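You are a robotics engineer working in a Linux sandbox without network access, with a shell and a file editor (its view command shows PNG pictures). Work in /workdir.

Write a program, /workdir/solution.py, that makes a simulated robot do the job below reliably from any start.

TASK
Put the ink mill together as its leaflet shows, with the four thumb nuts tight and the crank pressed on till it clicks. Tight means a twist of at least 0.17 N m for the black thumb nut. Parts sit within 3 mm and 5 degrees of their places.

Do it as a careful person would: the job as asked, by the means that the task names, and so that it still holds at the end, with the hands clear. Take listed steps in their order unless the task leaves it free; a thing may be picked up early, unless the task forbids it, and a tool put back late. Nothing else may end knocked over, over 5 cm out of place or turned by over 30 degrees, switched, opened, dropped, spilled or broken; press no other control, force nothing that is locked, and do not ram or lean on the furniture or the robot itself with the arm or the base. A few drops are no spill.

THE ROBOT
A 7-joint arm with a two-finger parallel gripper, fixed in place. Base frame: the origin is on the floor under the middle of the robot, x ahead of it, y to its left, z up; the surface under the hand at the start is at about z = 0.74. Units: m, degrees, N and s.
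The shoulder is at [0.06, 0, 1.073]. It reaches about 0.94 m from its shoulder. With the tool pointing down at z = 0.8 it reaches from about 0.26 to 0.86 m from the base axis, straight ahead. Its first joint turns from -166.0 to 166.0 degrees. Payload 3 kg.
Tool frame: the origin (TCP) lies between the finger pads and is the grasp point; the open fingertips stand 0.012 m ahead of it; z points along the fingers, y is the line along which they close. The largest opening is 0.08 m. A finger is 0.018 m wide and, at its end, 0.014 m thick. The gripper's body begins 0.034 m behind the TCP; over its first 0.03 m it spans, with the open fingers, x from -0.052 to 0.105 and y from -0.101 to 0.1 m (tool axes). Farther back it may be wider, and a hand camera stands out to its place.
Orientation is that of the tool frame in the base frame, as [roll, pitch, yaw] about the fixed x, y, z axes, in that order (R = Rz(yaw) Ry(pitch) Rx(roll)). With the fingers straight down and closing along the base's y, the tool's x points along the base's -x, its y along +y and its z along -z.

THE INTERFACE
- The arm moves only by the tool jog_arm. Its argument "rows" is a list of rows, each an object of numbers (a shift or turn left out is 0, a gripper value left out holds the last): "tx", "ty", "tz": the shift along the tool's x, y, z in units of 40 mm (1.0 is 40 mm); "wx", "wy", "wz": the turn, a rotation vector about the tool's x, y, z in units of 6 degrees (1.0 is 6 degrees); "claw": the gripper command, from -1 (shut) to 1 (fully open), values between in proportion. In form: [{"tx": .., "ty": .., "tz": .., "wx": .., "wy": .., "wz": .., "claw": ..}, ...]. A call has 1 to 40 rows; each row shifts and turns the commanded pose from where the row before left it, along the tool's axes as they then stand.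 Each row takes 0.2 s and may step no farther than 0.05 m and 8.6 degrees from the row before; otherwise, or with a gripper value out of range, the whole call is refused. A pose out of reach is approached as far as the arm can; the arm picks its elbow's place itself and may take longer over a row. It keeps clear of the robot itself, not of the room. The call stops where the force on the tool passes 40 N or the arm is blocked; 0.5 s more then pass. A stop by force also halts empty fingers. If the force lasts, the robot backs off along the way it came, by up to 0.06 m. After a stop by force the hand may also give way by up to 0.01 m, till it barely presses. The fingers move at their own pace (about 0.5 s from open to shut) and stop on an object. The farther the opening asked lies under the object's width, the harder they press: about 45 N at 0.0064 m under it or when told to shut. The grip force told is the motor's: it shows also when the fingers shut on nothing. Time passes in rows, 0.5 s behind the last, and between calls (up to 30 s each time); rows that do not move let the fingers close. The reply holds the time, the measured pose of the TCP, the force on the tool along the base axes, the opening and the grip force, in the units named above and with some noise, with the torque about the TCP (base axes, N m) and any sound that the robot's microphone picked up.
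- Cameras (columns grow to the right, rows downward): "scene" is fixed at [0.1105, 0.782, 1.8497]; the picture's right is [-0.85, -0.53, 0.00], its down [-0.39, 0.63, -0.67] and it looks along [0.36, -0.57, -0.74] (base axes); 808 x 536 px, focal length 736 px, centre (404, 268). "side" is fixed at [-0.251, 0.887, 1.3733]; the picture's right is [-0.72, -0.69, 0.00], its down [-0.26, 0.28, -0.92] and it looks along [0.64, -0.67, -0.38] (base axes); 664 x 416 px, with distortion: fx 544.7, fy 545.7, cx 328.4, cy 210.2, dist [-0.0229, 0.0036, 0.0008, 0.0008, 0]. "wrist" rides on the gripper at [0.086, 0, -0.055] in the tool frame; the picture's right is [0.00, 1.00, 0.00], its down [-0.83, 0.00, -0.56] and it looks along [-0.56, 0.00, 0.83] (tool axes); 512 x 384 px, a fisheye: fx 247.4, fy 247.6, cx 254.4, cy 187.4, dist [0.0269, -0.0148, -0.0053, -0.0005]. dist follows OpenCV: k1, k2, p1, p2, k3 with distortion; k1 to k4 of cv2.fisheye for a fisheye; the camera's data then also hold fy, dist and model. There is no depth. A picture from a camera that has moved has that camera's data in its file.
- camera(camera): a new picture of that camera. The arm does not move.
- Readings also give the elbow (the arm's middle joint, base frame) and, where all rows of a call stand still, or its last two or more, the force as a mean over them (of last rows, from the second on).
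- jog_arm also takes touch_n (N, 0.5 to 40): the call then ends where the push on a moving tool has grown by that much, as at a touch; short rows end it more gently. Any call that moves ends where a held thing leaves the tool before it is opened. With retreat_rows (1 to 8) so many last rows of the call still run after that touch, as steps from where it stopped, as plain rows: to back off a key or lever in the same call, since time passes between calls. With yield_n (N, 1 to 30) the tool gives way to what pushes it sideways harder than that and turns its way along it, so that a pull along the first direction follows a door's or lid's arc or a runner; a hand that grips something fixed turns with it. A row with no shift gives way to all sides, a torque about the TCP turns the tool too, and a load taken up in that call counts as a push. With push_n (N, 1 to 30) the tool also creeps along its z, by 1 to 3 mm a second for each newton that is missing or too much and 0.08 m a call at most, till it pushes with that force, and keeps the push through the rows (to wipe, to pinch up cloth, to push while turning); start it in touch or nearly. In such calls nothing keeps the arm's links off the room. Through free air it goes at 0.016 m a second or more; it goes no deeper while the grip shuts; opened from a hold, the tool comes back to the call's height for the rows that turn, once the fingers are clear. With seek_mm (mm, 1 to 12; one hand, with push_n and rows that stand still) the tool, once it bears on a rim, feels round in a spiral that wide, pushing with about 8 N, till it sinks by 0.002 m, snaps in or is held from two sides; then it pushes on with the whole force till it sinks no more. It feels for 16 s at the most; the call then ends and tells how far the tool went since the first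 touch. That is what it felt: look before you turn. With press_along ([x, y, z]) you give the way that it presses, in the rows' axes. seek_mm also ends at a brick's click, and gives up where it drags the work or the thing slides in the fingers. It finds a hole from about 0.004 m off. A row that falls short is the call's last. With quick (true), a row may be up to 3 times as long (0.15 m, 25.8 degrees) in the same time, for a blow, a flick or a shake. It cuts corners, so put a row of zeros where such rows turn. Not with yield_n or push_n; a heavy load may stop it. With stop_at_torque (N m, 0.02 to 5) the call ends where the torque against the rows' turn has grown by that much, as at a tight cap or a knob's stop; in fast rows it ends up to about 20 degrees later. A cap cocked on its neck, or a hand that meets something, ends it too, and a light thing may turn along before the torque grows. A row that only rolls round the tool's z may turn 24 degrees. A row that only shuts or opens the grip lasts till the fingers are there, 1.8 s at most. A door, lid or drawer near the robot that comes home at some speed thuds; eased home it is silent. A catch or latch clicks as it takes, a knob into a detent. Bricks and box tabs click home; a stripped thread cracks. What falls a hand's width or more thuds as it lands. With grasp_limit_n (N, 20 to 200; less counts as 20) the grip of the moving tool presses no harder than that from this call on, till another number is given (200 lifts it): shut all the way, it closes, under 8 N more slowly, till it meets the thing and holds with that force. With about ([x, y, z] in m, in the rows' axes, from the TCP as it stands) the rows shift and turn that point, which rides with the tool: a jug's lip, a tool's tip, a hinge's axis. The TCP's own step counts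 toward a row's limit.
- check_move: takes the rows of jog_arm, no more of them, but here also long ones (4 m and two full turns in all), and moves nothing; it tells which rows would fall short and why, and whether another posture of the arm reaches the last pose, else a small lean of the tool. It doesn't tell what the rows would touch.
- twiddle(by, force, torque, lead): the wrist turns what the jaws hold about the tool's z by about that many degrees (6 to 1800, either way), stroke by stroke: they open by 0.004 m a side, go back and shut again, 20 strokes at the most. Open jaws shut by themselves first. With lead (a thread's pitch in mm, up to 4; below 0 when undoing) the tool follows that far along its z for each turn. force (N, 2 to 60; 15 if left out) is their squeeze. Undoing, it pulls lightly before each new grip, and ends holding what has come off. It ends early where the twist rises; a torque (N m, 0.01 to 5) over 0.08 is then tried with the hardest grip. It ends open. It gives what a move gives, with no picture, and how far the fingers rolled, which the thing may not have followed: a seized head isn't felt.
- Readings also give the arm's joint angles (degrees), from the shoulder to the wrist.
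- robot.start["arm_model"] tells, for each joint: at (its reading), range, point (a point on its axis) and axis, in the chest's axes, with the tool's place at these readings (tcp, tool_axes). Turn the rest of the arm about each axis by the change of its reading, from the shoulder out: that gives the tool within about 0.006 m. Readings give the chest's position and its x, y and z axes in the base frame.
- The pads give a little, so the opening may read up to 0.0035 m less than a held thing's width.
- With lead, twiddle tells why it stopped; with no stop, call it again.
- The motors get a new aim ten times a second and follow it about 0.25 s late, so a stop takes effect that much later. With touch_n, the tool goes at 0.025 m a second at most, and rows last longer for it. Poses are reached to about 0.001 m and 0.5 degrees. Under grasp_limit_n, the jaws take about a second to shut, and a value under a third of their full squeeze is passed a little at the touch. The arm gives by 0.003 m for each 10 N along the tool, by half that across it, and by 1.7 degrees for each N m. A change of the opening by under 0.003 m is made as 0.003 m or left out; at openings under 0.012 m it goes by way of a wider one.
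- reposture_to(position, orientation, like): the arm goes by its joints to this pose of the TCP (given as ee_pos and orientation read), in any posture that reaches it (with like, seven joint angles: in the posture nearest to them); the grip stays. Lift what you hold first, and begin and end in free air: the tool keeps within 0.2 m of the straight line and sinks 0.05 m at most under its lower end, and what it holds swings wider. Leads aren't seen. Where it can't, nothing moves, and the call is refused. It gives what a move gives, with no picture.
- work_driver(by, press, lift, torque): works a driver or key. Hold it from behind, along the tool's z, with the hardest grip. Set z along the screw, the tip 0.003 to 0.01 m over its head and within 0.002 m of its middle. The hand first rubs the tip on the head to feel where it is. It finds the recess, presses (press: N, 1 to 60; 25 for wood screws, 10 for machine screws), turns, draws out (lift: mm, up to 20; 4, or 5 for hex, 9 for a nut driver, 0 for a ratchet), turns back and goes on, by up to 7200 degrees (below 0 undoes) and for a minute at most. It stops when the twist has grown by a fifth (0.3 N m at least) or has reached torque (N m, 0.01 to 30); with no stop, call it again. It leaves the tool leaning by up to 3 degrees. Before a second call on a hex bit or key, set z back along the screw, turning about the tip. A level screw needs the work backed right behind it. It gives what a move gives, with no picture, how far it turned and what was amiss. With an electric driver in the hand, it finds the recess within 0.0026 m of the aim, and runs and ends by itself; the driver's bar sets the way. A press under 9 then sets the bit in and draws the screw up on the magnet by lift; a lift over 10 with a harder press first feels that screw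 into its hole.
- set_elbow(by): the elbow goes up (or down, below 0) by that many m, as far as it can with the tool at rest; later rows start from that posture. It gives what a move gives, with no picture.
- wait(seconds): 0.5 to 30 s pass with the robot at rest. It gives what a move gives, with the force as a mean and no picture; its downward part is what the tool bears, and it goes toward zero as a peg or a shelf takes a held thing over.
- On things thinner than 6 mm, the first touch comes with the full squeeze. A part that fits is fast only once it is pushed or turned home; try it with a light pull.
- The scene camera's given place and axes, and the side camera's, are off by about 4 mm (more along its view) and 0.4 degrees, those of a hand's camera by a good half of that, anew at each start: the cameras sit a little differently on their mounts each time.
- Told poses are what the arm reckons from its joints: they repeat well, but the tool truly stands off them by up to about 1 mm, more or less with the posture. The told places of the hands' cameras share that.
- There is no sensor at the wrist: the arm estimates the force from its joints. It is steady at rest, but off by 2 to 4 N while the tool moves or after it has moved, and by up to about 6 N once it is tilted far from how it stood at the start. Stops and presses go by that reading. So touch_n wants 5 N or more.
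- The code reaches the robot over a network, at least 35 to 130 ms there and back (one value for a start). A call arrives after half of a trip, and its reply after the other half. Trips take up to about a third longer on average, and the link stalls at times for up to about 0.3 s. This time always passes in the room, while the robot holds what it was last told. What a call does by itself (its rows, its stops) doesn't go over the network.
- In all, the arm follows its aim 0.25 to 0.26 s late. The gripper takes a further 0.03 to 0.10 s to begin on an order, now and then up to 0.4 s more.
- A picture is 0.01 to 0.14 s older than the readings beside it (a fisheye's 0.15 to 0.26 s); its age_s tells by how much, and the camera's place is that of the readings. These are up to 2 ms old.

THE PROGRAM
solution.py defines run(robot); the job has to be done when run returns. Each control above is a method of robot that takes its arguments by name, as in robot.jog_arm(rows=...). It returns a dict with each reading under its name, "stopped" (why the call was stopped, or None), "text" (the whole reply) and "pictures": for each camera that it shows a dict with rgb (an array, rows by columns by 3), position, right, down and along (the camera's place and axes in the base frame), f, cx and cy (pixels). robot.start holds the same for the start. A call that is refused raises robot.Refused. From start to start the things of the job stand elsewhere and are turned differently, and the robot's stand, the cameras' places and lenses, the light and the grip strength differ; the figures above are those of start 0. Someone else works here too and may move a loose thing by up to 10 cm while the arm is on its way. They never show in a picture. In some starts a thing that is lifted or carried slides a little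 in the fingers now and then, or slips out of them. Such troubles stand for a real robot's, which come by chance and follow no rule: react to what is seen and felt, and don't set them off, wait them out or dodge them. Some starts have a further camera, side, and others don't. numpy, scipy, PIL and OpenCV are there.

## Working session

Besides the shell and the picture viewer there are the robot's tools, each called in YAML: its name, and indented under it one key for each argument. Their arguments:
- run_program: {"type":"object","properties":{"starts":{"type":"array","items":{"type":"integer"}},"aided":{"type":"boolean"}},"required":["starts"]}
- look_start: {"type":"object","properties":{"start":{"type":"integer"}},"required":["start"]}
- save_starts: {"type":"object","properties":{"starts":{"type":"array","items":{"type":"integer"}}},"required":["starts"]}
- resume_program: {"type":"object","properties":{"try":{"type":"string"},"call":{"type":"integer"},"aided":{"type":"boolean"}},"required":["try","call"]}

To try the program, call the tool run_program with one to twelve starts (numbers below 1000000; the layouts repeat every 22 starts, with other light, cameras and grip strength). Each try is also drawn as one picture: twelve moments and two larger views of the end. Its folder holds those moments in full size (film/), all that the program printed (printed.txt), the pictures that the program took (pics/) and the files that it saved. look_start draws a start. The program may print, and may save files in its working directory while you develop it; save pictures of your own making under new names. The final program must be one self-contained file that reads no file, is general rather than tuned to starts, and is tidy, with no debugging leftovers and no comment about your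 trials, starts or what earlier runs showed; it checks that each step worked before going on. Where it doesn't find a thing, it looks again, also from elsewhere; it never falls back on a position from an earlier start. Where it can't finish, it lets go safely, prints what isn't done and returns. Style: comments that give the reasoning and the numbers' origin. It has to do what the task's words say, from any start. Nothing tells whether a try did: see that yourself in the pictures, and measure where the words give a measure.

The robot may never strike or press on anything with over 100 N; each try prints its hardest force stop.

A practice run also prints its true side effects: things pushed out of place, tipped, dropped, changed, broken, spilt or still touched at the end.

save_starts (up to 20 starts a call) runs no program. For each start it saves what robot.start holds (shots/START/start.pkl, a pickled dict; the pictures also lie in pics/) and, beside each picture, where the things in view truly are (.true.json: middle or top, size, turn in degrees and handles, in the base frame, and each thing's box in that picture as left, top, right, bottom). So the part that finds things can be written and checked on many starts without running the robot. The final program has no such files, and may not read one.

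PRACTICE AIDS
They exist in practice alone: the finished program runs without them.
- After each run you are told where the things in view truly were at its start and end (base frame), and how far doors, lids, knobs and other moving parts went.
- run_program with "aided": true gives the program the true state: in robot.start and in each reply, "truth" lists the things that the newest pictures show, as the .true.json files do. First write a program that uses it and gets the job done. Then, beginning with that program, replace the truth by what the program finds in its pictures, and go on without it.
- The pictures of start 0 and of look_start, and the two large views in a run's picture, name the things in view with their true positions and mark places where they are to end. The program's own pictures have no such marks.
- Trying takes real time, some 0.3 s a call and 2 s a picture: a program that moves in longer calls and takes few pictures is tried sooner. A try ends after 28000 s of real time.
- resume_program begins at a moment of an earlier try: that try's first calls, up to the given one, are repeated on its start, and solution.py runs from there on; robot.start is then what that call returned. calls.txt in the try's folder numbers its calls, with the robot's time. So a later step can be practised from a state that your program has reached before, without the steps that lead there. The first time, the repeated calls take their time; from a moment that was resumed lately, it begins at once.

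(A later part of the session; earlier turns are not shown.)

```bash
mkdir -p /workdir/dev && cd /workdir && cat > dev/base0.py <<'EOF'
import numpy as np, cv2, pickle, time
from scipy.spatial.transform import Rotation as Rot

def rot_of(rpy): return Rot.from_euler('xyz', rpy, degrees=True).as_matrix()
def rz(a): return Rot.from_euler('z', a, degrees=True).as_matrix()
def unit(v): v=np.asarray(v,float); return v/np.linalg.norm(v)
DOWN=np.diag([-1.,1.,-1.])
CAM_P=np.array([0.086,0,-0.055])
CAM_R=np.array([[0,1,0],[-0.8267,0,-0.5627],[-0.5627,0,0.8267]]).T

class Arm:
    def __init__(s, robot):
        s.r=robot; s.take(robot.start); s.claw=1.0; s.n=0
    def take(s, rep):
        s.rep=rep; s.p=np.array(rep['ee_pos']); s.R=rot_of(rep['orientation']); return rep
    def rows(s,p,R,step=0.04,astep=7.0,p0=None,R0=None):
        p0=s.p if p0 is None else p0; R0=s.R if R0 is None else R0
        w=Rot.from_matrix(R0.T@R).as_rotvec(degrees=True)
        n=max(1,int(np.ceil(max(np.linalg.norm(p-p0)/step,np.linalg.norm(w)/astep))))
        out=[]; Rc=R0; dR=Rot.from_rotvec(w/n,degrees=True).as_matrix()
        for i in range(n):
            t=Rc.T@(p-p0)/n/0.04
            out.append(dict(tx=t[0],ty=t[1],tz=t[2],wx=w[0]/n/6,wy=w[1]/n/6,wz=w[2]/n/6))
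            Rc=Rc@dR
        return [{k:float(v) for k,v in r.items()} for r in out]
    def go(s,p,R=None,step=0.04,astep=7.0,**kw):
        R=s.R if R is None else R
        rows=s.rows(np.array(p,float),R,step,astep)
        for i in range(0,len(rows),40):
            t0=time.time()
            rep=s.take(s.r.jog_arm(rows=rows[i:i+40],**kw))
            if rep['stopped']: break
        print('go',np.round(p,4),'err',np.round((s.p-p)*1000,1),np.round(Rot.from_matrix(R.T@s.R).as_rotvec(degrees=True),2),rep['stopped'],rep['t'],rep['joint angles'],list(rep.get('pictures',{})),round(time.time()-t0,2))
        return rep
    def shot(s,name,cam='wrist'):
        t0=time.time()
        rep=s.r.camera(camera=cam)
        pic=rep['pictures'][cam]
        pickle.dump(rep,open(f'{name}.pkl','wb'))
        print('shot',name,round(time.time()-t0,2))
        return pic
    def pose_for_cam(s,pos,target,up):
        z=unit(np.array(target)-pos); x=unit(np.cross(-np.array(up,float),z)); y=np.cross(z,x)
        R=np.array([x,y,z]).T@CAM_R.T
        return np.array(pos)-R@CAM_P,R
EOF
cat > dev/camutil.py <<'EOF'
import numpy as np, cv2, json, pickle
def camR(c): return np.array([c['right'],c['down'],c['along']],float)
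def project(c,P):
    P=np.atleast_2d(np.asarray(P,float)); q=(P-np.array(c['position']))@camR(c).T
    fy=c.get('fy',c['f'])
    if c.get('model')=='fisheye':
        r=np.hypot(q[:,0],q[:,1]); th=np.arctan2(r,q[:,2]); k=c['dist']
        td=th*(1+k[0]*th**2+k[1]*th**4+k[2]*th**6+k[3]*th**8); s=td/np.maximum(r,1e-12)
        x,y=q[:,0]*s,q[:,1]*s
    else:
        x,y=q[:,0]/q[:,2],q[:,1]/q[:,2]
        if 'dist' in c:
            k1,k2,p1,p2,k3=c['dist']; r2=x*x+y*y; g=1+k1*r2+k2*r2**2+k3*r2**3
            x,y=x*g+2*p1*x*y+p2*(r2+2*x*x),y*g+p1*(r2+2*y*y)+2*p2*x*y
    return np.c_[c['f']*x+c['cx'],fy*y+c['cy']]
def rays(c,uv):
    uv=np.atleast_2d(np.asarray(uv,float)); fy=c.get('fy',c['f'])
    x=(uv[:,0]-c['cx'])/c['f']; y=(uv[:,1]-c['cy'])/fy
    if c.get('model')=='fisheye':
        td=np.hypot(x,y); th=td.copy(); k=c['dist']
        for _ in range(10): th=td/(1+k[0]*th**2+k[1]*th**4+k[2]*th**6+k[3]*th**8)
        s=np.sin(th)/np.maximum(td,1e-12); d=np.c_[x*s,y*s,np.cos(th)]
    else:
        d=np.c_[x,y,np.ones_like(x)]
    d=d@camR(c); return d/np.linalg.norm(d,axis=1,keepdims=True)
def onz(c,uv,z):
    d=rays(c,uv); p=np.array(c['position']); return p+d*((z-p[2])/d[:,2])[:,None]
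def tri(cs,uvs):
    A=np.zeros((3,3));b=np.zeros(3)
    for c,uv in zip(cs,uvs):
        d=rays(c,uv)[0]; M=np.eye(3)-np.outer(d,d); A+=M; b+=M@np.array(c['position'])
    return np.linalg.solve(A,b)
def rectify(c,o,ex,ey,w,h,interp=cv2.INTER_CUBIC):
    u,v=np.meshgrid(np.arange(w),np.arange(h))
    P=np.array(o)+u.reshape(-1,1)*np.array(ex)+v.reshape(-1,1)*np.array(ey)
    m=project(c,P).astype(np.float32).reshape(h,w,2)
    return cv2.remap(c['rgb'],m[...,0],m[...,1],interp)
def save(fn,rgb): cv2.imwrite(fn,rgb[...,::-1])
EOF
python3 -c "
import sys; sys.path.insert(0,'dev')
from camutil import *
s=pickle.load(open('shots/0/start.pkl','rb'))['pictures']
sc,si=s['scene'],s['side']
print(onz(sc,[(362,192),(241,314)],0.74))
print(tri([sc,si],[(152,184),(163,135)]),tri([sc,si],[(298,71),(298,111)]))
print(onz(sc,[(321,293),(389,329),(432,281)],0.74))
print(onz(sc,[(545,233)],0.75))
print(onz(sc,[(372,91),(676,200),(500,520),(70,360)],0.74))
"
```

```text
[[ 0.84478628 -0.21564691  0.74      ]
 [ 0.84580771  0.19700594  0.74      ]]
[0.96821779 0.20958674 1.02407099] [ 0.97334853 -0.23063545  1.00933319]
[[ 0.74665525  0.0726938   0.74      ]
 [ 0.58463716  0.07657185  0.74      ]
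 [ 0.57691999 -0.07040365  0.74      ]]
[[ 0.43911666 -0.30443824  0.75      ]]
[[ 1.04242426 -0.552882    0.74      ]
 [ 0.23901271 -0.56291615  0.74      ]
 [ 0.23708187  0.29816974  0.74      ]
 [ 1.04035332  0.44504712  0.74      ]]
```

```bash
cd /workdir && cat dev/base0.py > solution.py && cat >> solution.py <<'EOF'

def run(robot):
    a=Arm(robot)
    print([m for m in dir(robot) if not m.startswith('_')])
    b0=np.array([0.845,0.197,0.74]); b1=np.array([0.845,-0.216,0.74]); up=np.array([0.125,0,0.275])
    a.go([0.55,-0.1,1.05],DOWN)
    print(a.rep['text'])
    k=0
    for v,dirn,d in [(0.74,(0.87,0,-0.5),0.15),(0.45,(0.82,0,-0.57),0.15),(0.17,(0.62,0,-0.78),0.165)]:
        for u in ([0.125,0.375,0.625,0.875] if k%8==0 else [0.875,0.625,0.375,0.125]):
            t=b0+(b1-b0)*u+up*v
            p,R=a.pose_for_cam(t-unit(dirn)*d,t,[0,0,1])
            a.go(p,R)
            a.go(p,R)
            a.shot(f'leaf{k}')
            k+=1
    a.go([0.6,0,1.0],DOWN)
EOF
```

```text
(no output)
```

run_program:
  starts: [0]

```text
start 0: the program ran to its end; ended at 41 s after 38 calls; force stops 7, the hardest at 48 N; side effects: none; picture: runs/002_start0/film.png
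truly, at the start (base frame, m): blue catch dish middle [0.429, -0.026, 0.748], turned 94.0 degrees; brass bearing block middle [0.57, 0.304, 0.751], turned 136.0 degrees; brass bearing block middle [0.548, 0.218, 0.751], turned -97.0 degrees; brass bearing block middle [0.805, 0.072, 0.751], turned -39.0 degrees; brass bearing block middle [0.804, -0.085, 0.751], turned -58.0 degrees; brass bearing block middle [0.712, 0.382, 0.751], turned 174.0 degrees; brass bearing block middle [0.503, 0.331, 0.751], turned -12.0 degrees; white roller middle [0.679, -0.223, 0.764], turned 180.0 degrees; white roller middle [0.803, -0.225, 0.764], turned 180.0 degrees; grey drive roller middle [0.739, -0.232, 0.764], turned -1.0 degrees; cap bar middle [0.432, 0.198, 0.751], turned 50.0 degrees; cap bar middle [0.763, 0.221, 0.751], turned -35.0 degrees; copper hopper middle [0.905, 0.253, 0.758], turned 4.0 degrees; red gear guard middle [0.706, -0.366, 0.777], turned -92.0 degrees; black thumb nut middle [0.612, 0.143, 0.748], turned -144.0 degrees; black thumb nut middle [0.803, 0.342, 0.748], turned -76.0 degrees
truly, at the end (base frame, m): blue catch dish middle [0.429, -0.026, 0.748], turned 94.0 degrees; brass bearing block middle [0.57, 0.304, 0.751], turned 136.0 degrees; brass bearing block middle [0.548, 0.218, 0.751], turned -97.0 degrees; brass bearing block middle [0.805, 0.072, 0.751], turned -39.0 degrees; brass bearing block middle [0.804, -0.085, 0.751], turned -58.0 degrees; brass bearing block middle [0.712, 0.382, 0.751], turned 174.0 degrees; brass bearing block middle [0.503, 0.331, 0.751], turned -12.0 degrees; white roller middle [0.679, -0.223, 0.764], turned 180.0 degrees; white roller middle [0.803, -0.225, 0.764], turned 180.0 degrees; grey drive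 roller middle [0.739, -0.232, 0.764], turned -1.0 degrees; cap bar middle [0.432, 0.198, 0.751], turned 50.0 degrees; cap bar middle [0.763, 0.221, 0.751], turned -35.0 degrees; copper hopper middle [0.905, 0.253, 0.758], turned 4.0 degrees; red gear guard middle [0.706, -0.366, 0.777], turned -92.0 degrees; black thumb nut middle [0.612, 0.143, 0.748], turned -144.0 degrees; black thumb nut middle [0.803, 0.342, 0.748], turned -76.0 degrees
-0.33] stopped in row 2: the arm was blocked; the commanded pose is now the measured one 25.3 [59.1, 85.2, -67.4, 95.6, -153.5, 40.4, 53.1] [] 0.35
go [0.8322 0.1454 0.8628] err [   0.7 -115.5    6.1] [-0.6   0.16 -0.44] stopped in row 2: the arm was blocked; the commanded pose is now the measured one 26.2 [59.4, 84.9, -67.3, 95.4, -153.4, 39.9, 52.5] [] 0.27
shot leaf7 0.62
go [0.7906 0.1454 0.8175] err [-0.2 -0.3 -0.3] [ 0.2  -0.01 -0.68] None 27.8 [64.6, 76.3, -59.4, 92.4, -164.0, 22.6, 50.7] [] 0.38
go [0.7906 0.1454 0.8175] err [0.6 0.6 0.2] [-0.16 -0.22  0.27] None 28.6 [64.3, 76.1, -59.2, 91.9, -163.6, 21.9, 50.8] [] 0.22
shot leaf8 0.6
go [0.7906 0.0421 0.8175] err [-0.3 95.  -1.5] [-0.46 -0.22  0.24] stopped in row 2: the force on the tool passed its limit at 40 N (the readings are from after the stop); the commanded pose is now the measured one 29.7 [62.8, 74.1, -57.6, 93.0, -163.3, 23.3, 47.9] [] 0.29
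go [0.7906 0.0421 0.8175] err [ 0.4 94.  -2.4] [-1.71  0.18 -0.06] stopped in row 2: the force on the tool passed its limit at 44 N (the readings are from after the stop); the commanded pose is now the measured one 30.9 [55.2, 64.6, -48.3, 94.0, -157.7, 26.3, 29.4] [] 0.44
shot leaf9 0.59
go [ 0.7906 -0.0611  0.8175] err [  0.5 196.6  -2. ] [-2.41  0.18 -0.06] stopped in row 2: the force on the tool passed its limit at 48 N (the readings are from after the stop); the commanded pose is now the measured one 32.2 [53.9, 63.2, -46.7, 94.1, -156.1, 26.4, 25.9] [] 0.41
go [ 0.7906 -0.0611  0.8175] err [ -0.2 196.3  -0.4] [-2.72  0.07  0.5 ] stopped in row 2: the force on the tool passed its limit at 46 N (the readings are from after the stop); the commanded pose is now the measured one 33.3 [52.7, 61.8, -45.3, 94.5, -155.4, 26.7, 24.0] [] 0.37
shot leaf10 0.57
go [ 0.7906 -0.1644  0.8175] err [-1.700e+00  2.996e+02  1.000e-01] [-2.69  0.08  0.74] stopped in row 2: the force on the tool passed its limit at 43 N (the readings are from after the stop); the commanded pose is now the measured one 34.5 [52.5, 61.1, -44.8, 95.1, -155.3, 27.0, 23.5] [] 0.33
go [ 0.7906 -0.1644  0.8175] err [ -2.7 299.2   1.3] [-2.68  0.3   1.44] stopped in row 2: the force on the tool passed its limit at 42 N (the readings are from after the stop); the commanded pose is now the measured one 35.5 [52.1, 60.4, -44.2, 95.6, -155.2, 27.7, 23.3] [] 0.31
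shot leaf11 0.7
go [0.6 0.  1. ] err [ 1.7 -1.6  0. ] [-0.2  0.  -0.2] None 41.4 [35.2, 4.6, -35.8, 125.0, 3.7, 51.3, -3.0] [] 1.34
```

```bash
cd /workdir && ls runs/002_start0 runs/002_start0/* | head -80; head -c 5000 runs/002_start0/printed.txt; head -20 runs/002_start0/calls.txt
```

```text
runs/002_start0/calls.txt
runs/002_start0/film.png
runs/002_start0/leaf0.pkl
runs/002_start0/leaf1.pkl
runs/002_start0/leaf10.pkl
runs/002_start0/leaf11.pkl
runs/002_start0/leaf2.pkl
runs/002_start0/leaf3.pkl
runs/002_start0/leaf4.pkl
runs/002_start0/leaf5.pkl
runs/002_start0/leaf6.pkl
runs/002_start0/leaf7.pkl
runs/002_start0/leaf8.pkl
runs/002_start0/leaf9.pkl
runs/002_start0/printed.txt
runs/002_start0/solution.py

runs/002_start0:
calls.txt
film
film.png
leaf0.pkl
leaf1.pkl
leaf10.pkl
leaf11.pkl
leaf2.pkl
leaf3.pkl
leaf4.pkl
leaf5.pkl
leaf6.pkl
leaf7.pkl
leaf8.pkl
leaf9.pkl
pics
printed.txt
solution.py

runs/002_start0/film:
00_0s.png
01_9s.png
02_9s.png
03_14s.png
04_19s.png
05_24s.png
06_24s.png
07_30s.png
08_35s.png
09_41s.png
10_41s.png
11_41s.png

runs/002_start0/pics:
000_scene.json
000_scene.png
000_side.json
000_side.png
000_wrist.json
000_wrist.png
005_wrist.json
005_wrist.png
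008_wrist.json
008_wrist.png
012_wrist.json
012_wrist.png
015_wrist.json
015_wrist.png
019_wrist.json
019_wrist.png
022_wrist.json
022_wrist.png
025_wrist.json
025_wrist.png
029_wrist.json
029_wrist.png
032_wrist.json
032_wrist.png
036_wrist.json
036_wrist.png
039_wrist.json
039_wrist.png
['Refused', 'start']
go [ 0.55 -0.1   1.05] err [ 0.1 -0.5 -0.1] [ 0.1 -0.1 -0.1] None 2.8 [26.6, -8.5, -37.1, 129.6, -6.1, 57.3, -7.0] [] 0.6
t: 2.8
ee_pos: [0.5501, -0.1005, 1.0499]
orientation: [-179.9, 0.1, -179.9]
contact_force: [-0.4, -1.3, 1.6]
wrist_torque: [0.09, -0.12, 0.1]
width: 0.0799
finger_force: 0.1
joint angles: [26.6, -8.5, -37.1, 129.6, -6.1, 57.3, -7.0]
elbow: [0.099, -0.0359, 1.395]
joints allow a turn about the tool's z of: [120.0, -240.0]
chest position: [-0.0001, 0.0, 1.073]
chest axes: [[1.0, 0.0, 0.0], [0.0, 1.0, 0.0], [0.0, 0.0, 1.0]]
go [0.8688 0.1454 0.9367] err [-0.5 -0.8 -0.7] [-0.2   0.04 -0.05] None 8.6 [42.8, 55.6, -38.2, 87.8, -152.8, 44.0, 10.6] [] 1.09
go [0.8688 0.1454 0.9367] err [0.8 1.1 0. ] [-0.1   0.04 -0.07] None 10.2 [42.7, 55.7, -38.1, 87.4, -152.6, 43.8, 10.3] [] 0.57
shot leaf0 0.63
go [0.8688 0.0421 0.9367] err [ 0.6 -0.5 -0.1] [ 0.3  -0.16  0.1 ] None 11.5 [39.5, 56.1, -43.2, 92.3, -163.8, 47.7, 23.6] [] 0.32
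go [0.8688 0.0421 0.9367] err [0.1 0.5 0. ] [ 0.2  -0.16  0.05] None 12.3 [39.7, 56.1, -43.2, 92.5, -163.5, 47.7, 23.3] [] 0.21
shot leaf1 0.53
go [ 0.8688 -0.0611  0.9367] err [-1.1  0.1  0.3] [-0.3  -0.06  0.1 ] None 13.8 [45.5, 74.0, -63.8, 92.6, -163.9, 48.4, 49.5] [] 0.35
go [ 0.8688 -0.0611  0.9367] err [ 0.6 -0.6  0.6] [ 0.01  0.14 -0.17] None 14.7 [45.2, 74.2, -63.8, 92.2, -163.9, 48.9, 49.4] [] 0.33
shot leaf2 0.5
go [ 0.8688 -0.1644  0.9367] err [-0.3  0.6 -0.7] [ 0.3  -0.15  0.03] None 16.0 [39.5, 87.7, -73.4, 89.2, -164.0, 52.9, 65.6] [] 0.33
go [ 0.8688 -0.1644  0.9367] err [-0.  -0.9 -0.1] [-0.5  -0.05 -0.04] None 17.0 [39.4, 87.5, -73.4, 89.0, -163.6, 52.1, 65.1] [] 0.24
shot leaf3 0.7
go [ 0.8322 -0.1644  0.8628] err [0.9 0.7 0.2] [ 0.5   0.43 -0.15] None 18.4 [41.9, 90.9, -69.3, 94.8, -163.1, 56.5, 65.1] [] 0.32
go [ 0.8322 -0.1644  0.8628] err [-0.2 -0.1  0.1] [-0.1   0.    0.22] None 19.2 [42.1, 90.6, -69.2, 94.9, -163.4, 55.8, 65.4] [] 0.22
shot leaf4 0.65
go [ 0.8322 -0.0611  0.8628] err [ -0.3 -39.1   0.9] [-0.2   0.06 -0.32] stopped in row 3: the force on the tool passed its limit at 40 N (the readings are from after the stop); the commanded pose is now the measured one 20.6 [49.0, 88.9, -68.5, 96.9, -160.6, 51.1, 62.1] [] 0.38
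go [ 0.8322 -0.0611  0.8628] err [ -0.5 -24.2   4. ] [ 0.3  -0.42 -0.2 ] stopped in row 1: the arm was blocked (hand on something outside); the commanded pose is now the measured one 21.6 [50.3, 87.9, -68.4, 97.4, -161.5, 50.3, 62.0] [] 0.31
shot leaf5 0.57
go [0.8322 0.0421 0.8628] err [  -0.9 -125.3    4.8] [ 0.2  -0.52 -0.18] stopped in row 2: the arm was blocked; the commanded pose is now the measured one 22.6 [50.6, 87.6, -68.3, 97.7, -161.6, 50.1, 61.9] [] 0.29
go [0.8322 0.0421 0.8628] err [ -0.  -27.3   2.5] [-0.4  -0.28 -0.32] stopped in row 4: the arm was blocked; the commanded pose is now the measured one 24.2 [58.4, 85.6, -67.4, 95.9, -155.0, 41.2, 54.6] [] 0.39
shot leaf6 0.6
go [0.8322 0.1454 0.8628] err [   0.5 -120.9    6.6] [-0.6   0.35 -0.33] stopped in row 2: the arm was blocked; the commanded pose is now the measured one 25.3 [59.1, 85.2, -67.4, 95.6, -153.5, 40.4, 53.1] [] 0.35
go [0.8322 0.1454 0.8628] err [   0.7 -115.5    6.1] [-0.6   0.16 -0.44] stopped in row 2: the arm was blocked; the commanded pose is now the measured one 26.2 [59.4, 84.9, -67.3, 95.4, -153.4, 39.9, 52.5] [] 0.27
shot leaf7 0.62
go [0.7906 0.1454 0.8175] err [-0.2 -0.3 -0.3] [ 0.2  -0.01 -0.68] None 27.8 [64.6, 76.3, -59.4, 92.4, -164.0, 22.6, 50.7] [] 0.38
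go [0.7906 0.1454 0.8175] err [0.6 0.6 0.2] [-0.16 -0.22  0.27] None 28.6 [64.3, 76.1, -59.2, 91.9, -163.6, 21.9, 50.8] [] 0.22
shot leaf8 0.6
go [0.7906 0.0421 0.8175] err [-0.3 95.  -1.5] [-0.46 -0.22  0.24] stopped in row 2: the force on the tool passed its limit at 40 N (the readings are from after the stop); the commanded pose is now the measured one 29.7 [62.8, 74.1, -57.6, 93.0, -163.3, 23.3, 47.9] [] 0.29
go [0.7906 0.0421 0.8175] err [ 0.4 94.  -2.4] [-1.71  0.18 -0.06] stopped in row 2: the force on the tool passed its limit at 44 N (the readings are from after the stop); the commanded pose is now the measured one 30.9 [55.2, 64.6, -48.3, 94.0, -157.7, 26.3, 29.4] [] 0.44
shot leaf9 0.59
go [ 0.7906 -0.0611  0.8175] err [  0.5 196.6  -2. ] [-2.41  0.18 -0.06] stopped in row 2: the force on the tool passed its limit at 48 N (the readings are from after the stop); the commanded pose is now the measured one 32.2 [53.9, 63.2, -46.7, 94.1, -156.1, 26.4, 25.9] [] 0.41
go [ 0.7906 -0.0611  0.8175] err [ -0.2 196.3  -0.4] [-2.72  0.07  0.5 ] stopped in row 2: the force on the tool passed its limit at 46 N (the readings are from after the stop); the commanded pose is now the measured one 33.3 [52.7, 61.8, -45.3, 94.5, -155.4, 26.7, 24.0] [] 0.37
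shot leaf10 0.57
go [ 0.7906 -0.1644  0.8175] err [-1.700e+00  2.996e+02  1.000e-01] [-2.69  0.08  0.74] stopped in row 2: the force on the tool passed its limit at 43 N (the readings are from after the stop); the co1 2.8 s jog_arm
2 8.6 s jog_arm
3 10.2 s jog_arm
4 10.3 s camera
5 11.5 s jog_arm
6 12.3 s jog_arm
7 12.5 s camera
8 13.8 s jog_arm
9 14.7 s jog_arm
10 14.8 s camera
11 16.0 s jog_arm
12 17.0 s jog_arm
13 17.1 s camera
14 18.4 s jog_arm
15 19.2 s jog_arm
16 19.3 s camera
17 20.6 s jog_arm
18 21.6 s jog_arm
19 21.7 s camera
20 22.6 s jog_arm
```

View /workdir/runs/002_start0/film.png

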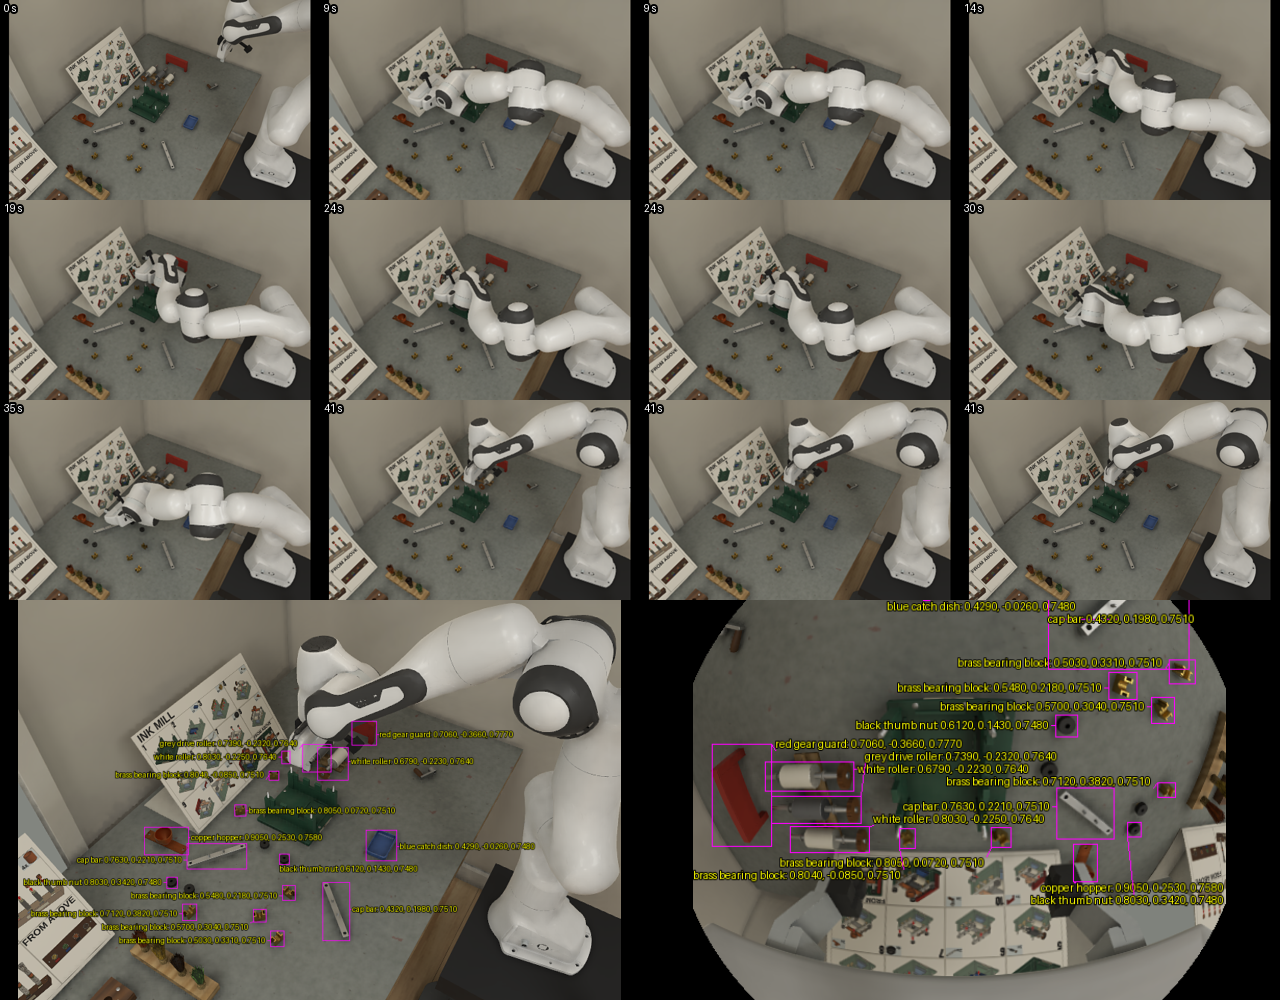

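```bash
cd /workdir && python3 -c "
import sys; sys.path.insert(0,'dev')
from camutil import *
b0=np.array([0.845,0.197,0.74]); b1=np.array([0.845,-0.216,0.74]); up=np.array([0.125,0,0.275])
ims=[]
for k in range(4):
    c=pickle.load(open(f'runs/002_start0/leaf{k}.pkl','rb'))['pictures']['wrist']
    t=b0+(b1-b0)*(0.125+0.25*k)+up*0.74
    ex=np.array([0,-1,0])*0.00018; ey=-up/np.linalg.norm(up)*0.00018
    ims.append(rectify(c,t-350*ex-300*ey,ex,ey,700,600))
save('pics/l1.png',np.vstack([np.hstack(ims[:2]),np.hstack(ims[2:])]))
"
```

```text
(no output)
```

View /workdir/pics/l1.png

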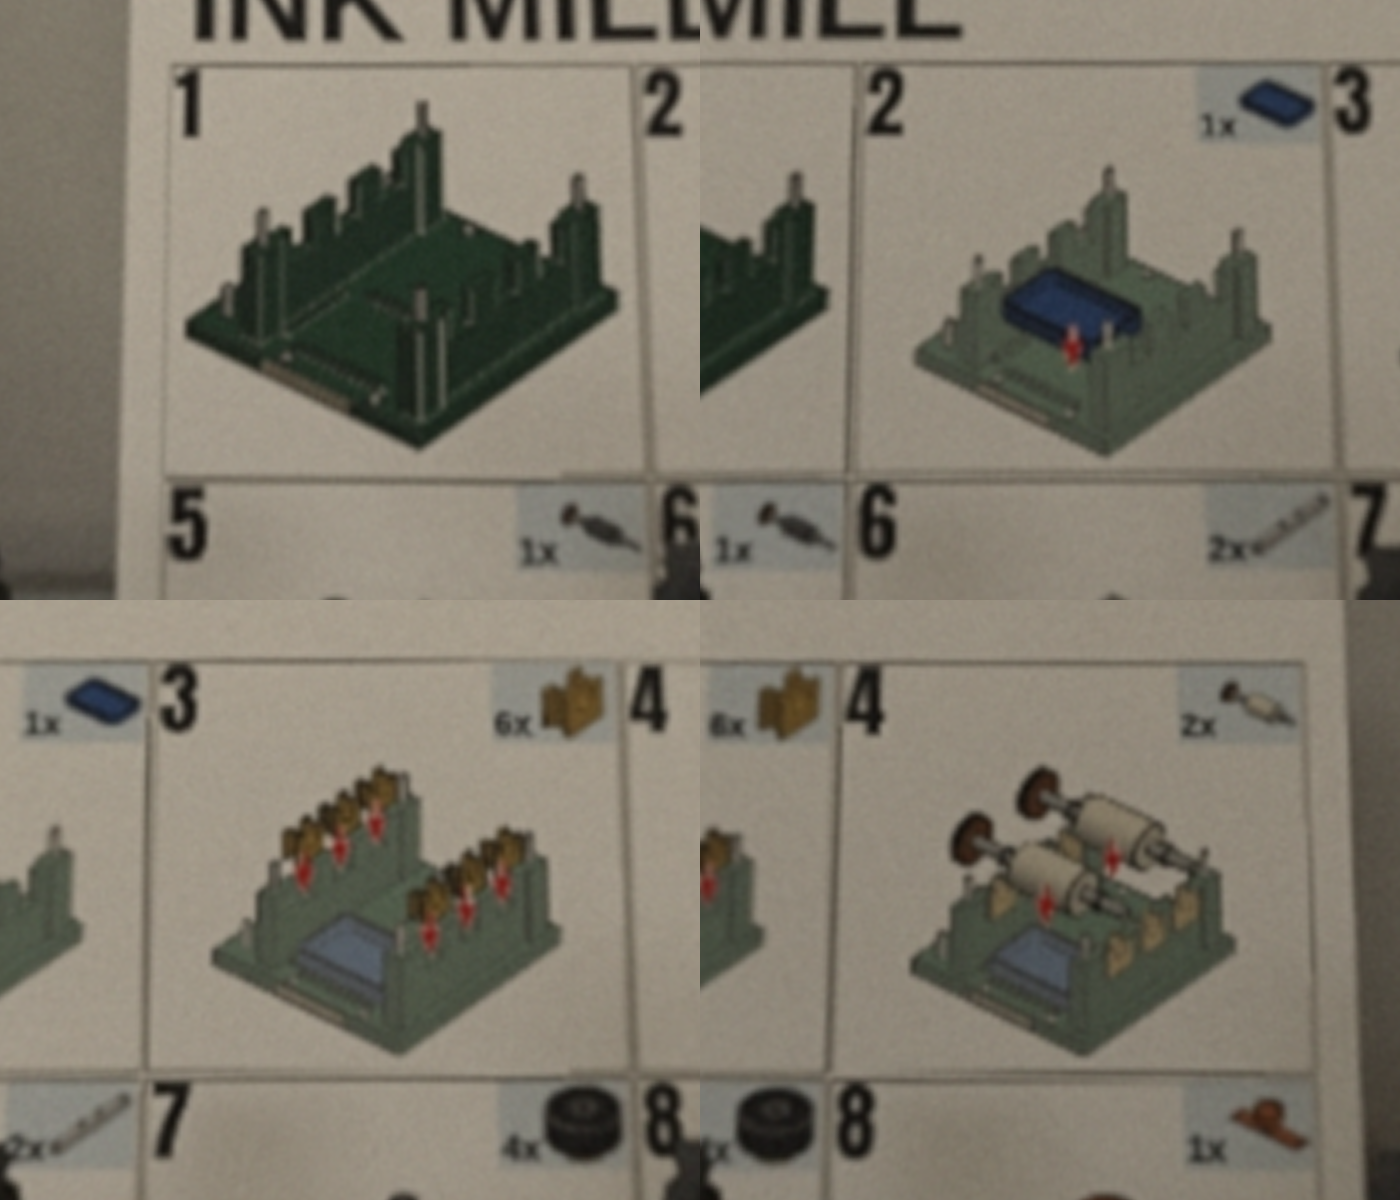

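```bash
cd /workdir && sed -i "s/^        print('go'.*/        if rep['stopped'] or np.linalg.norm(s.p-p)>0.003: print('go',np.round(p,4),'err',np.round((s.p-p)*1000,1),rep['stopped'],rep['joint angles'])/; /print('shot'/d" dev/base0.py && cat dev/base0.py > solution.py && cat >> solution.py <<'EOF'

def run(robot):
    a=Arm(robot)
    def settle(): a.take(robot.jog_arm(rows=[{}]))
    b0=np.array([0.845,0.197,0.74]); b1=np.array([0.845,-0.216,0.74]); up=np.array([0.125,0,0.275])
    a.go([0.55,-0.1,1.05],DOWN)
    k=4
    for v,dirn,d in [(0.45,(0.8,0,-0.6),0.14),(0.17,(0.68,0,-0.73),0.14)]:
        for u in ([0.125,0.375,0.625,0.875] if k==4 else [0.875,0.625,0.375,0.125]):
            t=b0+(b1-b0)*u+up*v
            p,R=a.pose_for_cam(t-unit(dirn)*d,t,[0,0,-1])
            a.go(p,R); settle()
            a.shot(f'leaf{k}')
            k+=1
    a.go([0.65,0.1,0.95],DOWN)
    def views(name,c,ztcp,specs):
        for i,(yaw,back,dz) in enumerate(specs):
            R=rz(yaw)@DOWN
            p=np.array([c[0],c[1],ztcp+dz])+rz(yaw)@np.array([back,0,0])
            if i==0:
                a.go([a.p[0],a.p[1],0.93]); a.go([p[0],p[1],0.93],R)
            a.go(p,R); settle()
            a.shot(f'{name}{i}')
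    orbit=lambda back,ys,dz=0:[(y,back,dz) for y in ys]
    views('frame',(0.665,0.0),0.86,orbit(0.07,[0],0.06)+orbit(-0.02,[0,45,90,135,180],0)+orbit(0.07,[180,90,0],0.02)+orbit(-0.02,[-45,-90])+orbit(0.07,[-90],0.02))
    views('block',(0.548,0.218),0.785,orbit(0.02,[-97,-52,-7,38,83,128])+orbit(0.07,[83,-7]))
    views('nut',(0.612,0.143),0.785,orbit(0.02,[90])+orbit(0.07,[90]))
    views('bar',(0.432,0.198),0.785,orbit(0.02,[50,95,140])+orbit(0.075,[50]))
    views('dish',(0.429,-0.026),0.785,orbit(0.02,[94,49,4])+orbit(0.075,[4]))
    views('crank',(0.439,-0.304),0.80,orbit(0.02,[-90,-45,0,45,90,135])+orbit(0.075,[135,45,-45]))
    views('guard',(0.706,-0.366),0.84,orbit(-0.03,[-90,-45,0,45,90])+orbit(0.075,[90]))
    views('roll',(0.70,-0.225),0.83,orbit(0.0,[90,45,0,-45])+orbit(0.075,[0]))
    a.go([0.6,0,1.0],DOWN)
EOF
```

```text
(no output)
```

run_program:
  starts: [0]

```text
start 0: the program ran to its end; ended at 199 s after 193 calls; force stops 0; side effects: none; picture: runs/003_start0/film.png
truly, at the start (base frame, m): blue catch dish middle [0.429, -0.026, 0.748], turned 94.0 degrees; brass bearing block middle [0.57, 0.304, 0.751], turned 136.0 degrees; brass bearing block middle [0.548, 0.218, 0.751], turned -97.0 degrees; brass bearing block middle [0.805, 0.072, 0.751], turned -39.0 degrees; brass bearing block middle [0.804, -0.085, 0.751], turned -58.0 degrees; brass bearing block middle [0.712, 0.382, 0.751], turned 174.0 degrees; brass bearing block middle [0.503, 0.331, 0.751], turned -12.0 degrees; white roller middle [0.679, -0.223, 0.764], turned 180.0 degrees; white roller middle [0.803, -0.225, 0.764], turned 180.0 degrees; grey drive roller middle [0.739, -0.232, 0.764], turned -1.0 degrees; cap bar middle [0.432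, 0.198, 0.751], turned 50.0 degrees; cap bar middle [0.763, 0.221, 0.751], turned -35.0 degrees; copper hopper middle [0.905, 0.253, 0.758], turned 4.0 degrees; red gear guard middle [0.706, -0.366, 0.777], turned -92.0 degrees; black thumb nut middle [0.612, 0.143, 0.748], turned -144.0 degrees; black thumb nut middle [0.803, 0.342, 0.748], turned -76.0 degrees
truly, at the end (base frame, m): blue catch dish middle [0.429, -0.026, 0.748], turned 94.0 degrees; brass bearing block middle [0.57, 0.304, 0.751], turned 136.0 degrees; brass bearing block middle [0.548, 0.218, 0.751], turned -97.0 degrees; brass bearing block middle [0.805, 0.072, 0.751], turned -39.0 degrees; brass bearing block middle [0.804, -0.085, 0.751], turned -58.0 degrees; brass bearing block middle [0.712, 0.382, 0.751], turned 174.0 degrees; brass bearing block middle [0.503, 0.331, 0.751], turned -12.0 degrees; white roller middle [0.679, -0.223, 0.764], turned 180.0 degrees; white roller middle [0.803, -0.225, 0.764], turned 180.0 degrees; grey drive roller middle [0.739, -0.232, 0.764], turned -1.0 degrees; cap bar middle [0.432, 0.198, 0.751], turned 50.0 degrees; cap bar middle [0.763, 0.221, 0.751], turned -35.0 degrees; copper hopper middle [0.905, 0.253, 0.758], turned 4.0 degrees; red gear guard middle [0.706, -0.366, 0.777], turned -92.0 degrees; black thumb nut middle [0.612, 0.143, 0.748], turned -144.0 degrees; black thumb nut middle [0.803, 0.342, 0.748], turned -76.0 degrees
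```

```bash
cd /workdir; cat runs/003_start0/printed.txt; python3 -c "
import sys; sys.path.insert(0,'dev')
from camutil import *
b0=np.array([0.845,0.197,0.74]); b1=np.array([0.845,-0.216,0.74]); up=np.array([0.125,0,0.275])
ims={}
for k in range(4,12):
    c=pickle.load(open(f'runs/003_start0/leaf{k}.pkl','rb'))['pictures']['wrist']
    j=k-4 if k<8 else 11-k
    t=b0+(b1-b0)*(0.14+0.24*j)+up*(0.44 if k<8 else 0.17)
    ex=np.array([0,-1,0])*0.00017; ey=-up/np.linalg.norm(up)*0.00017
    im=rectify(c,t-330*ex-270*ey,ex,ey,660,540).astype(np.float32)
    im=im+1.0*(im-cv2.GaussianBlur(im,(0,0),5))
    ims[(k>=8,j)]=np.clip(im*1.4,0,255).astype(np.uint8)
for r in (0,1):
    save(f'pics/l{r+2}.png',np.vstack([np.hstack([ims[r,0],ims[r,1]]),np.hstack([ims[r,2],ims[r,3]])]))
"
```

```text
(no output)
```

View /workdir/pics/l2.png

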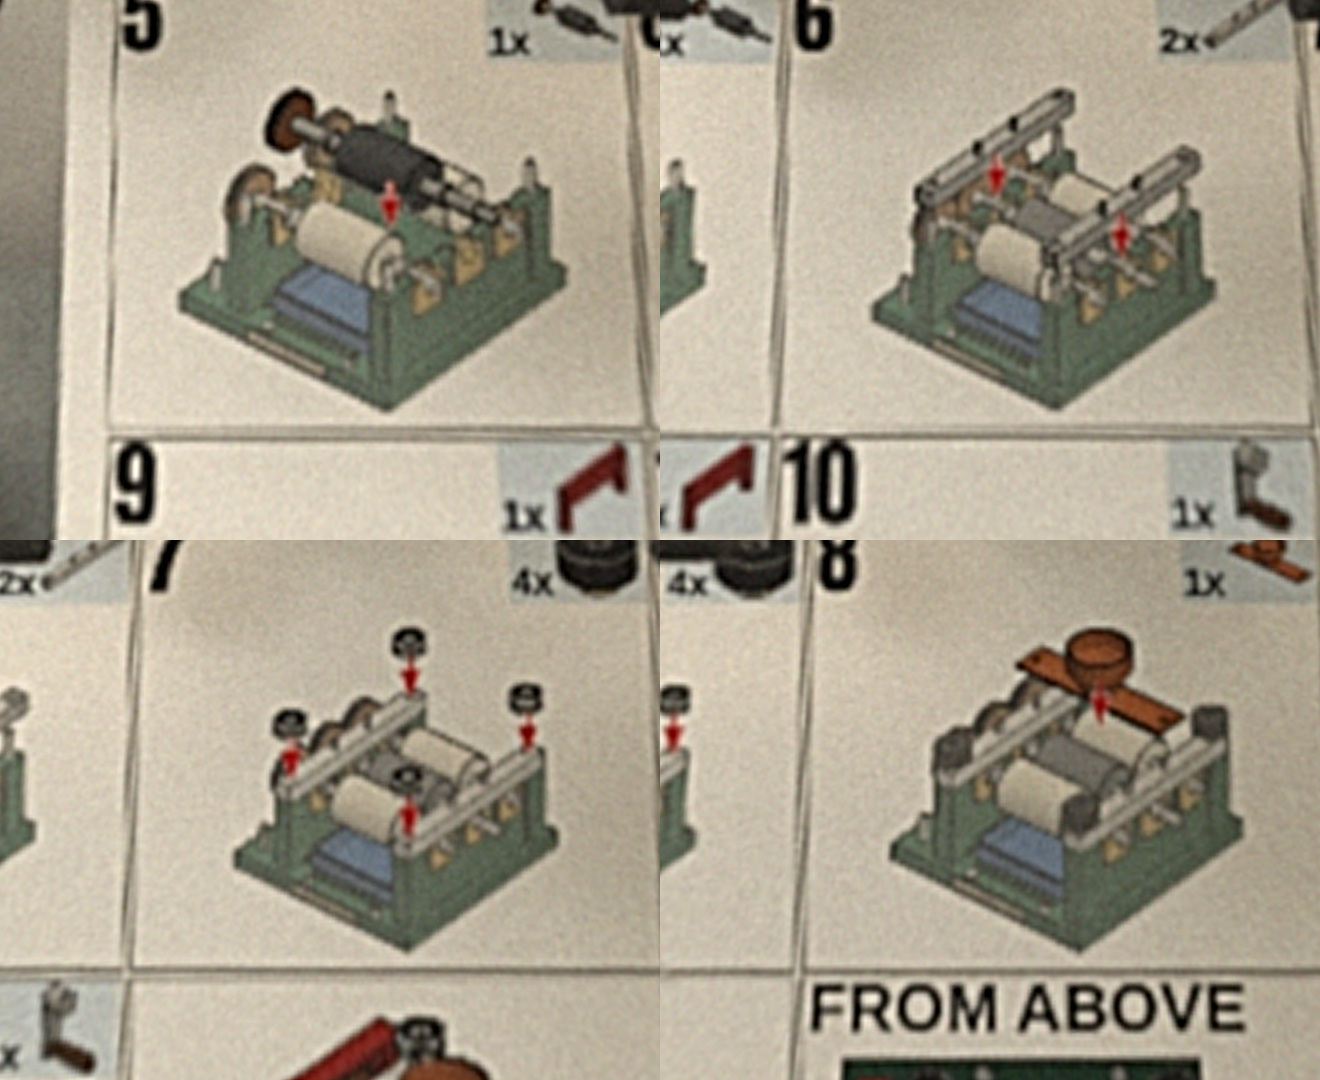

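View /workdir/pics/l3.png

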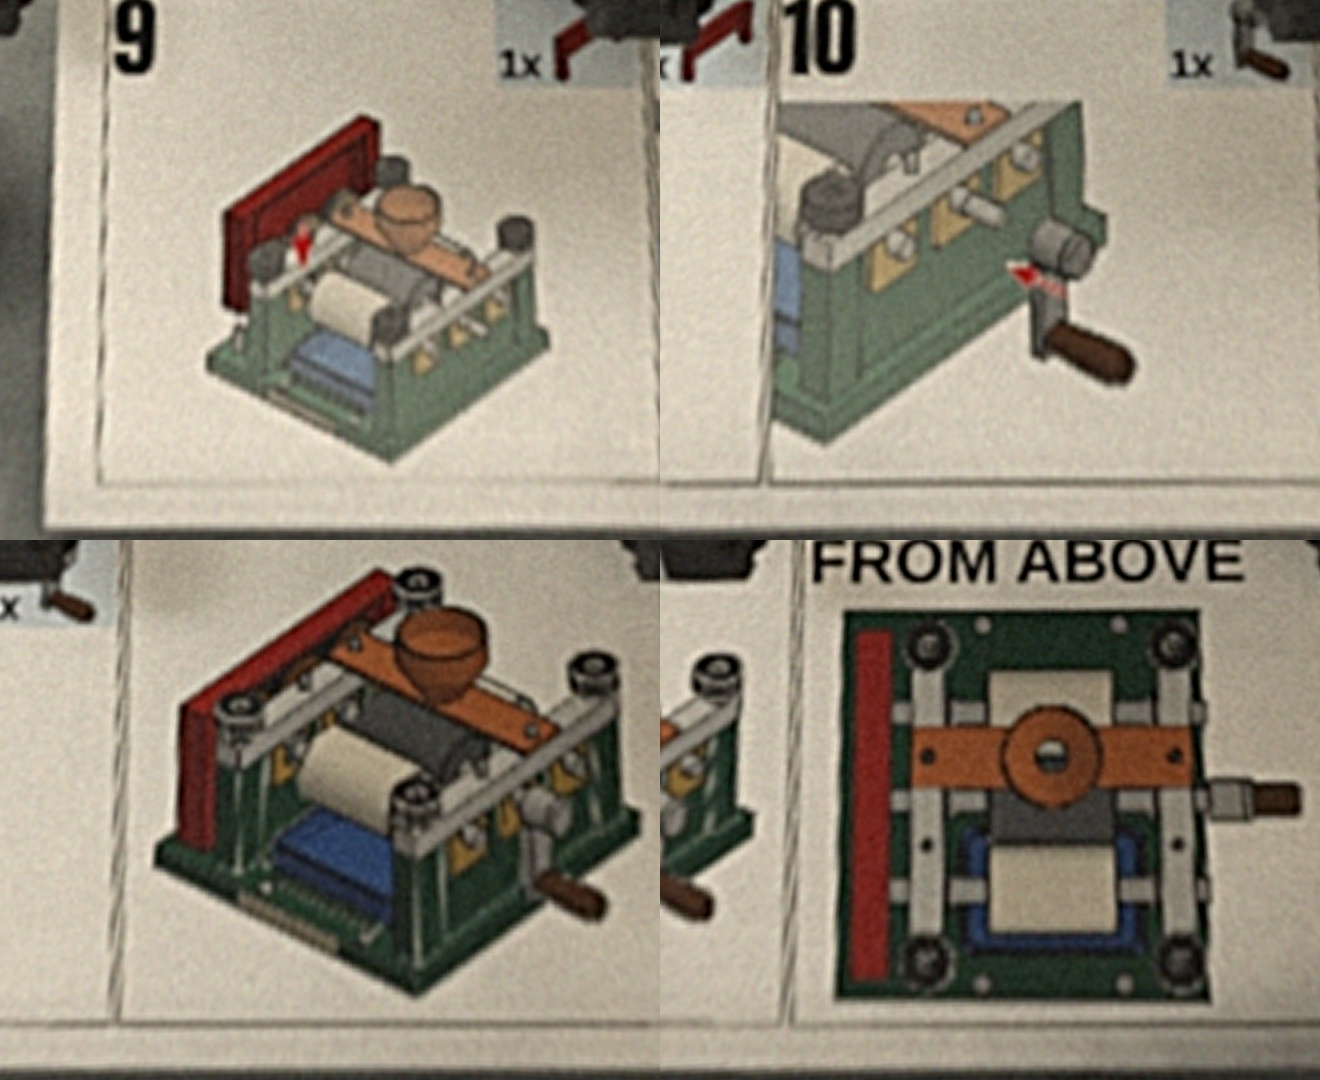

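```bash
cd /workdir && cat > dev/sheet.py <<'EOF'
import sys; sys.path.insert(0,'/workdir/dev')
from camutil import *
def load(run,name):
    r=pickle.load(open(f'/workdir/runs/{run}/{name}.pkl','rb')); return r['pictures']['wrist']
def virt(c,target,half,n=400,gain=1.5):
    """upright pinhole close-up of target"""
    t=np.array(target,float); z=t-c['position']; z/=np.linalg.norm(z)
    x=np.cross(z,[0,0,1.]) if abs(z[2])<0.995 else -np.array(c['right']); x=x-z*(x@z); x/=np.linalg.norm(x); y=np.cross(z,x)
    s=2*half/n
    im=rectify(c,t-x*half-y*half,x*s,y*s,n,n)
    return np.clip(im*float(gain),0,255).astype(np.uint8)
def grid(ims,cols):
    ims=list(ims)
    while len(ims)%cols: ims.append(np.zeros_like(ims[0]))
    return np.vstack([np.hstack(ims[i:i+cols]) for i in range(0,len(ims),cols)])
EOF
python3 -c "
import sys; sys.path.insert(0,'dev')
from sheet import *
r='003_start0'
save('pics/a.png',grid([virt(load(r,f'frame{i}'),(0.665,0,0.775),0.115,520,2.0) for i in [0,1,2,3,6,7]],3))
save('pics/b.png',grid([virt(load(r,f'block{i}'),(0.548,0.218,0.751),0.022,330) for i in range(8)]+[virt(load(r,f'nut{i}'),(0.612,0.143,0.748),0.022,330,3) for i in range(2)],5))
"
```

```text
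(no output)
```

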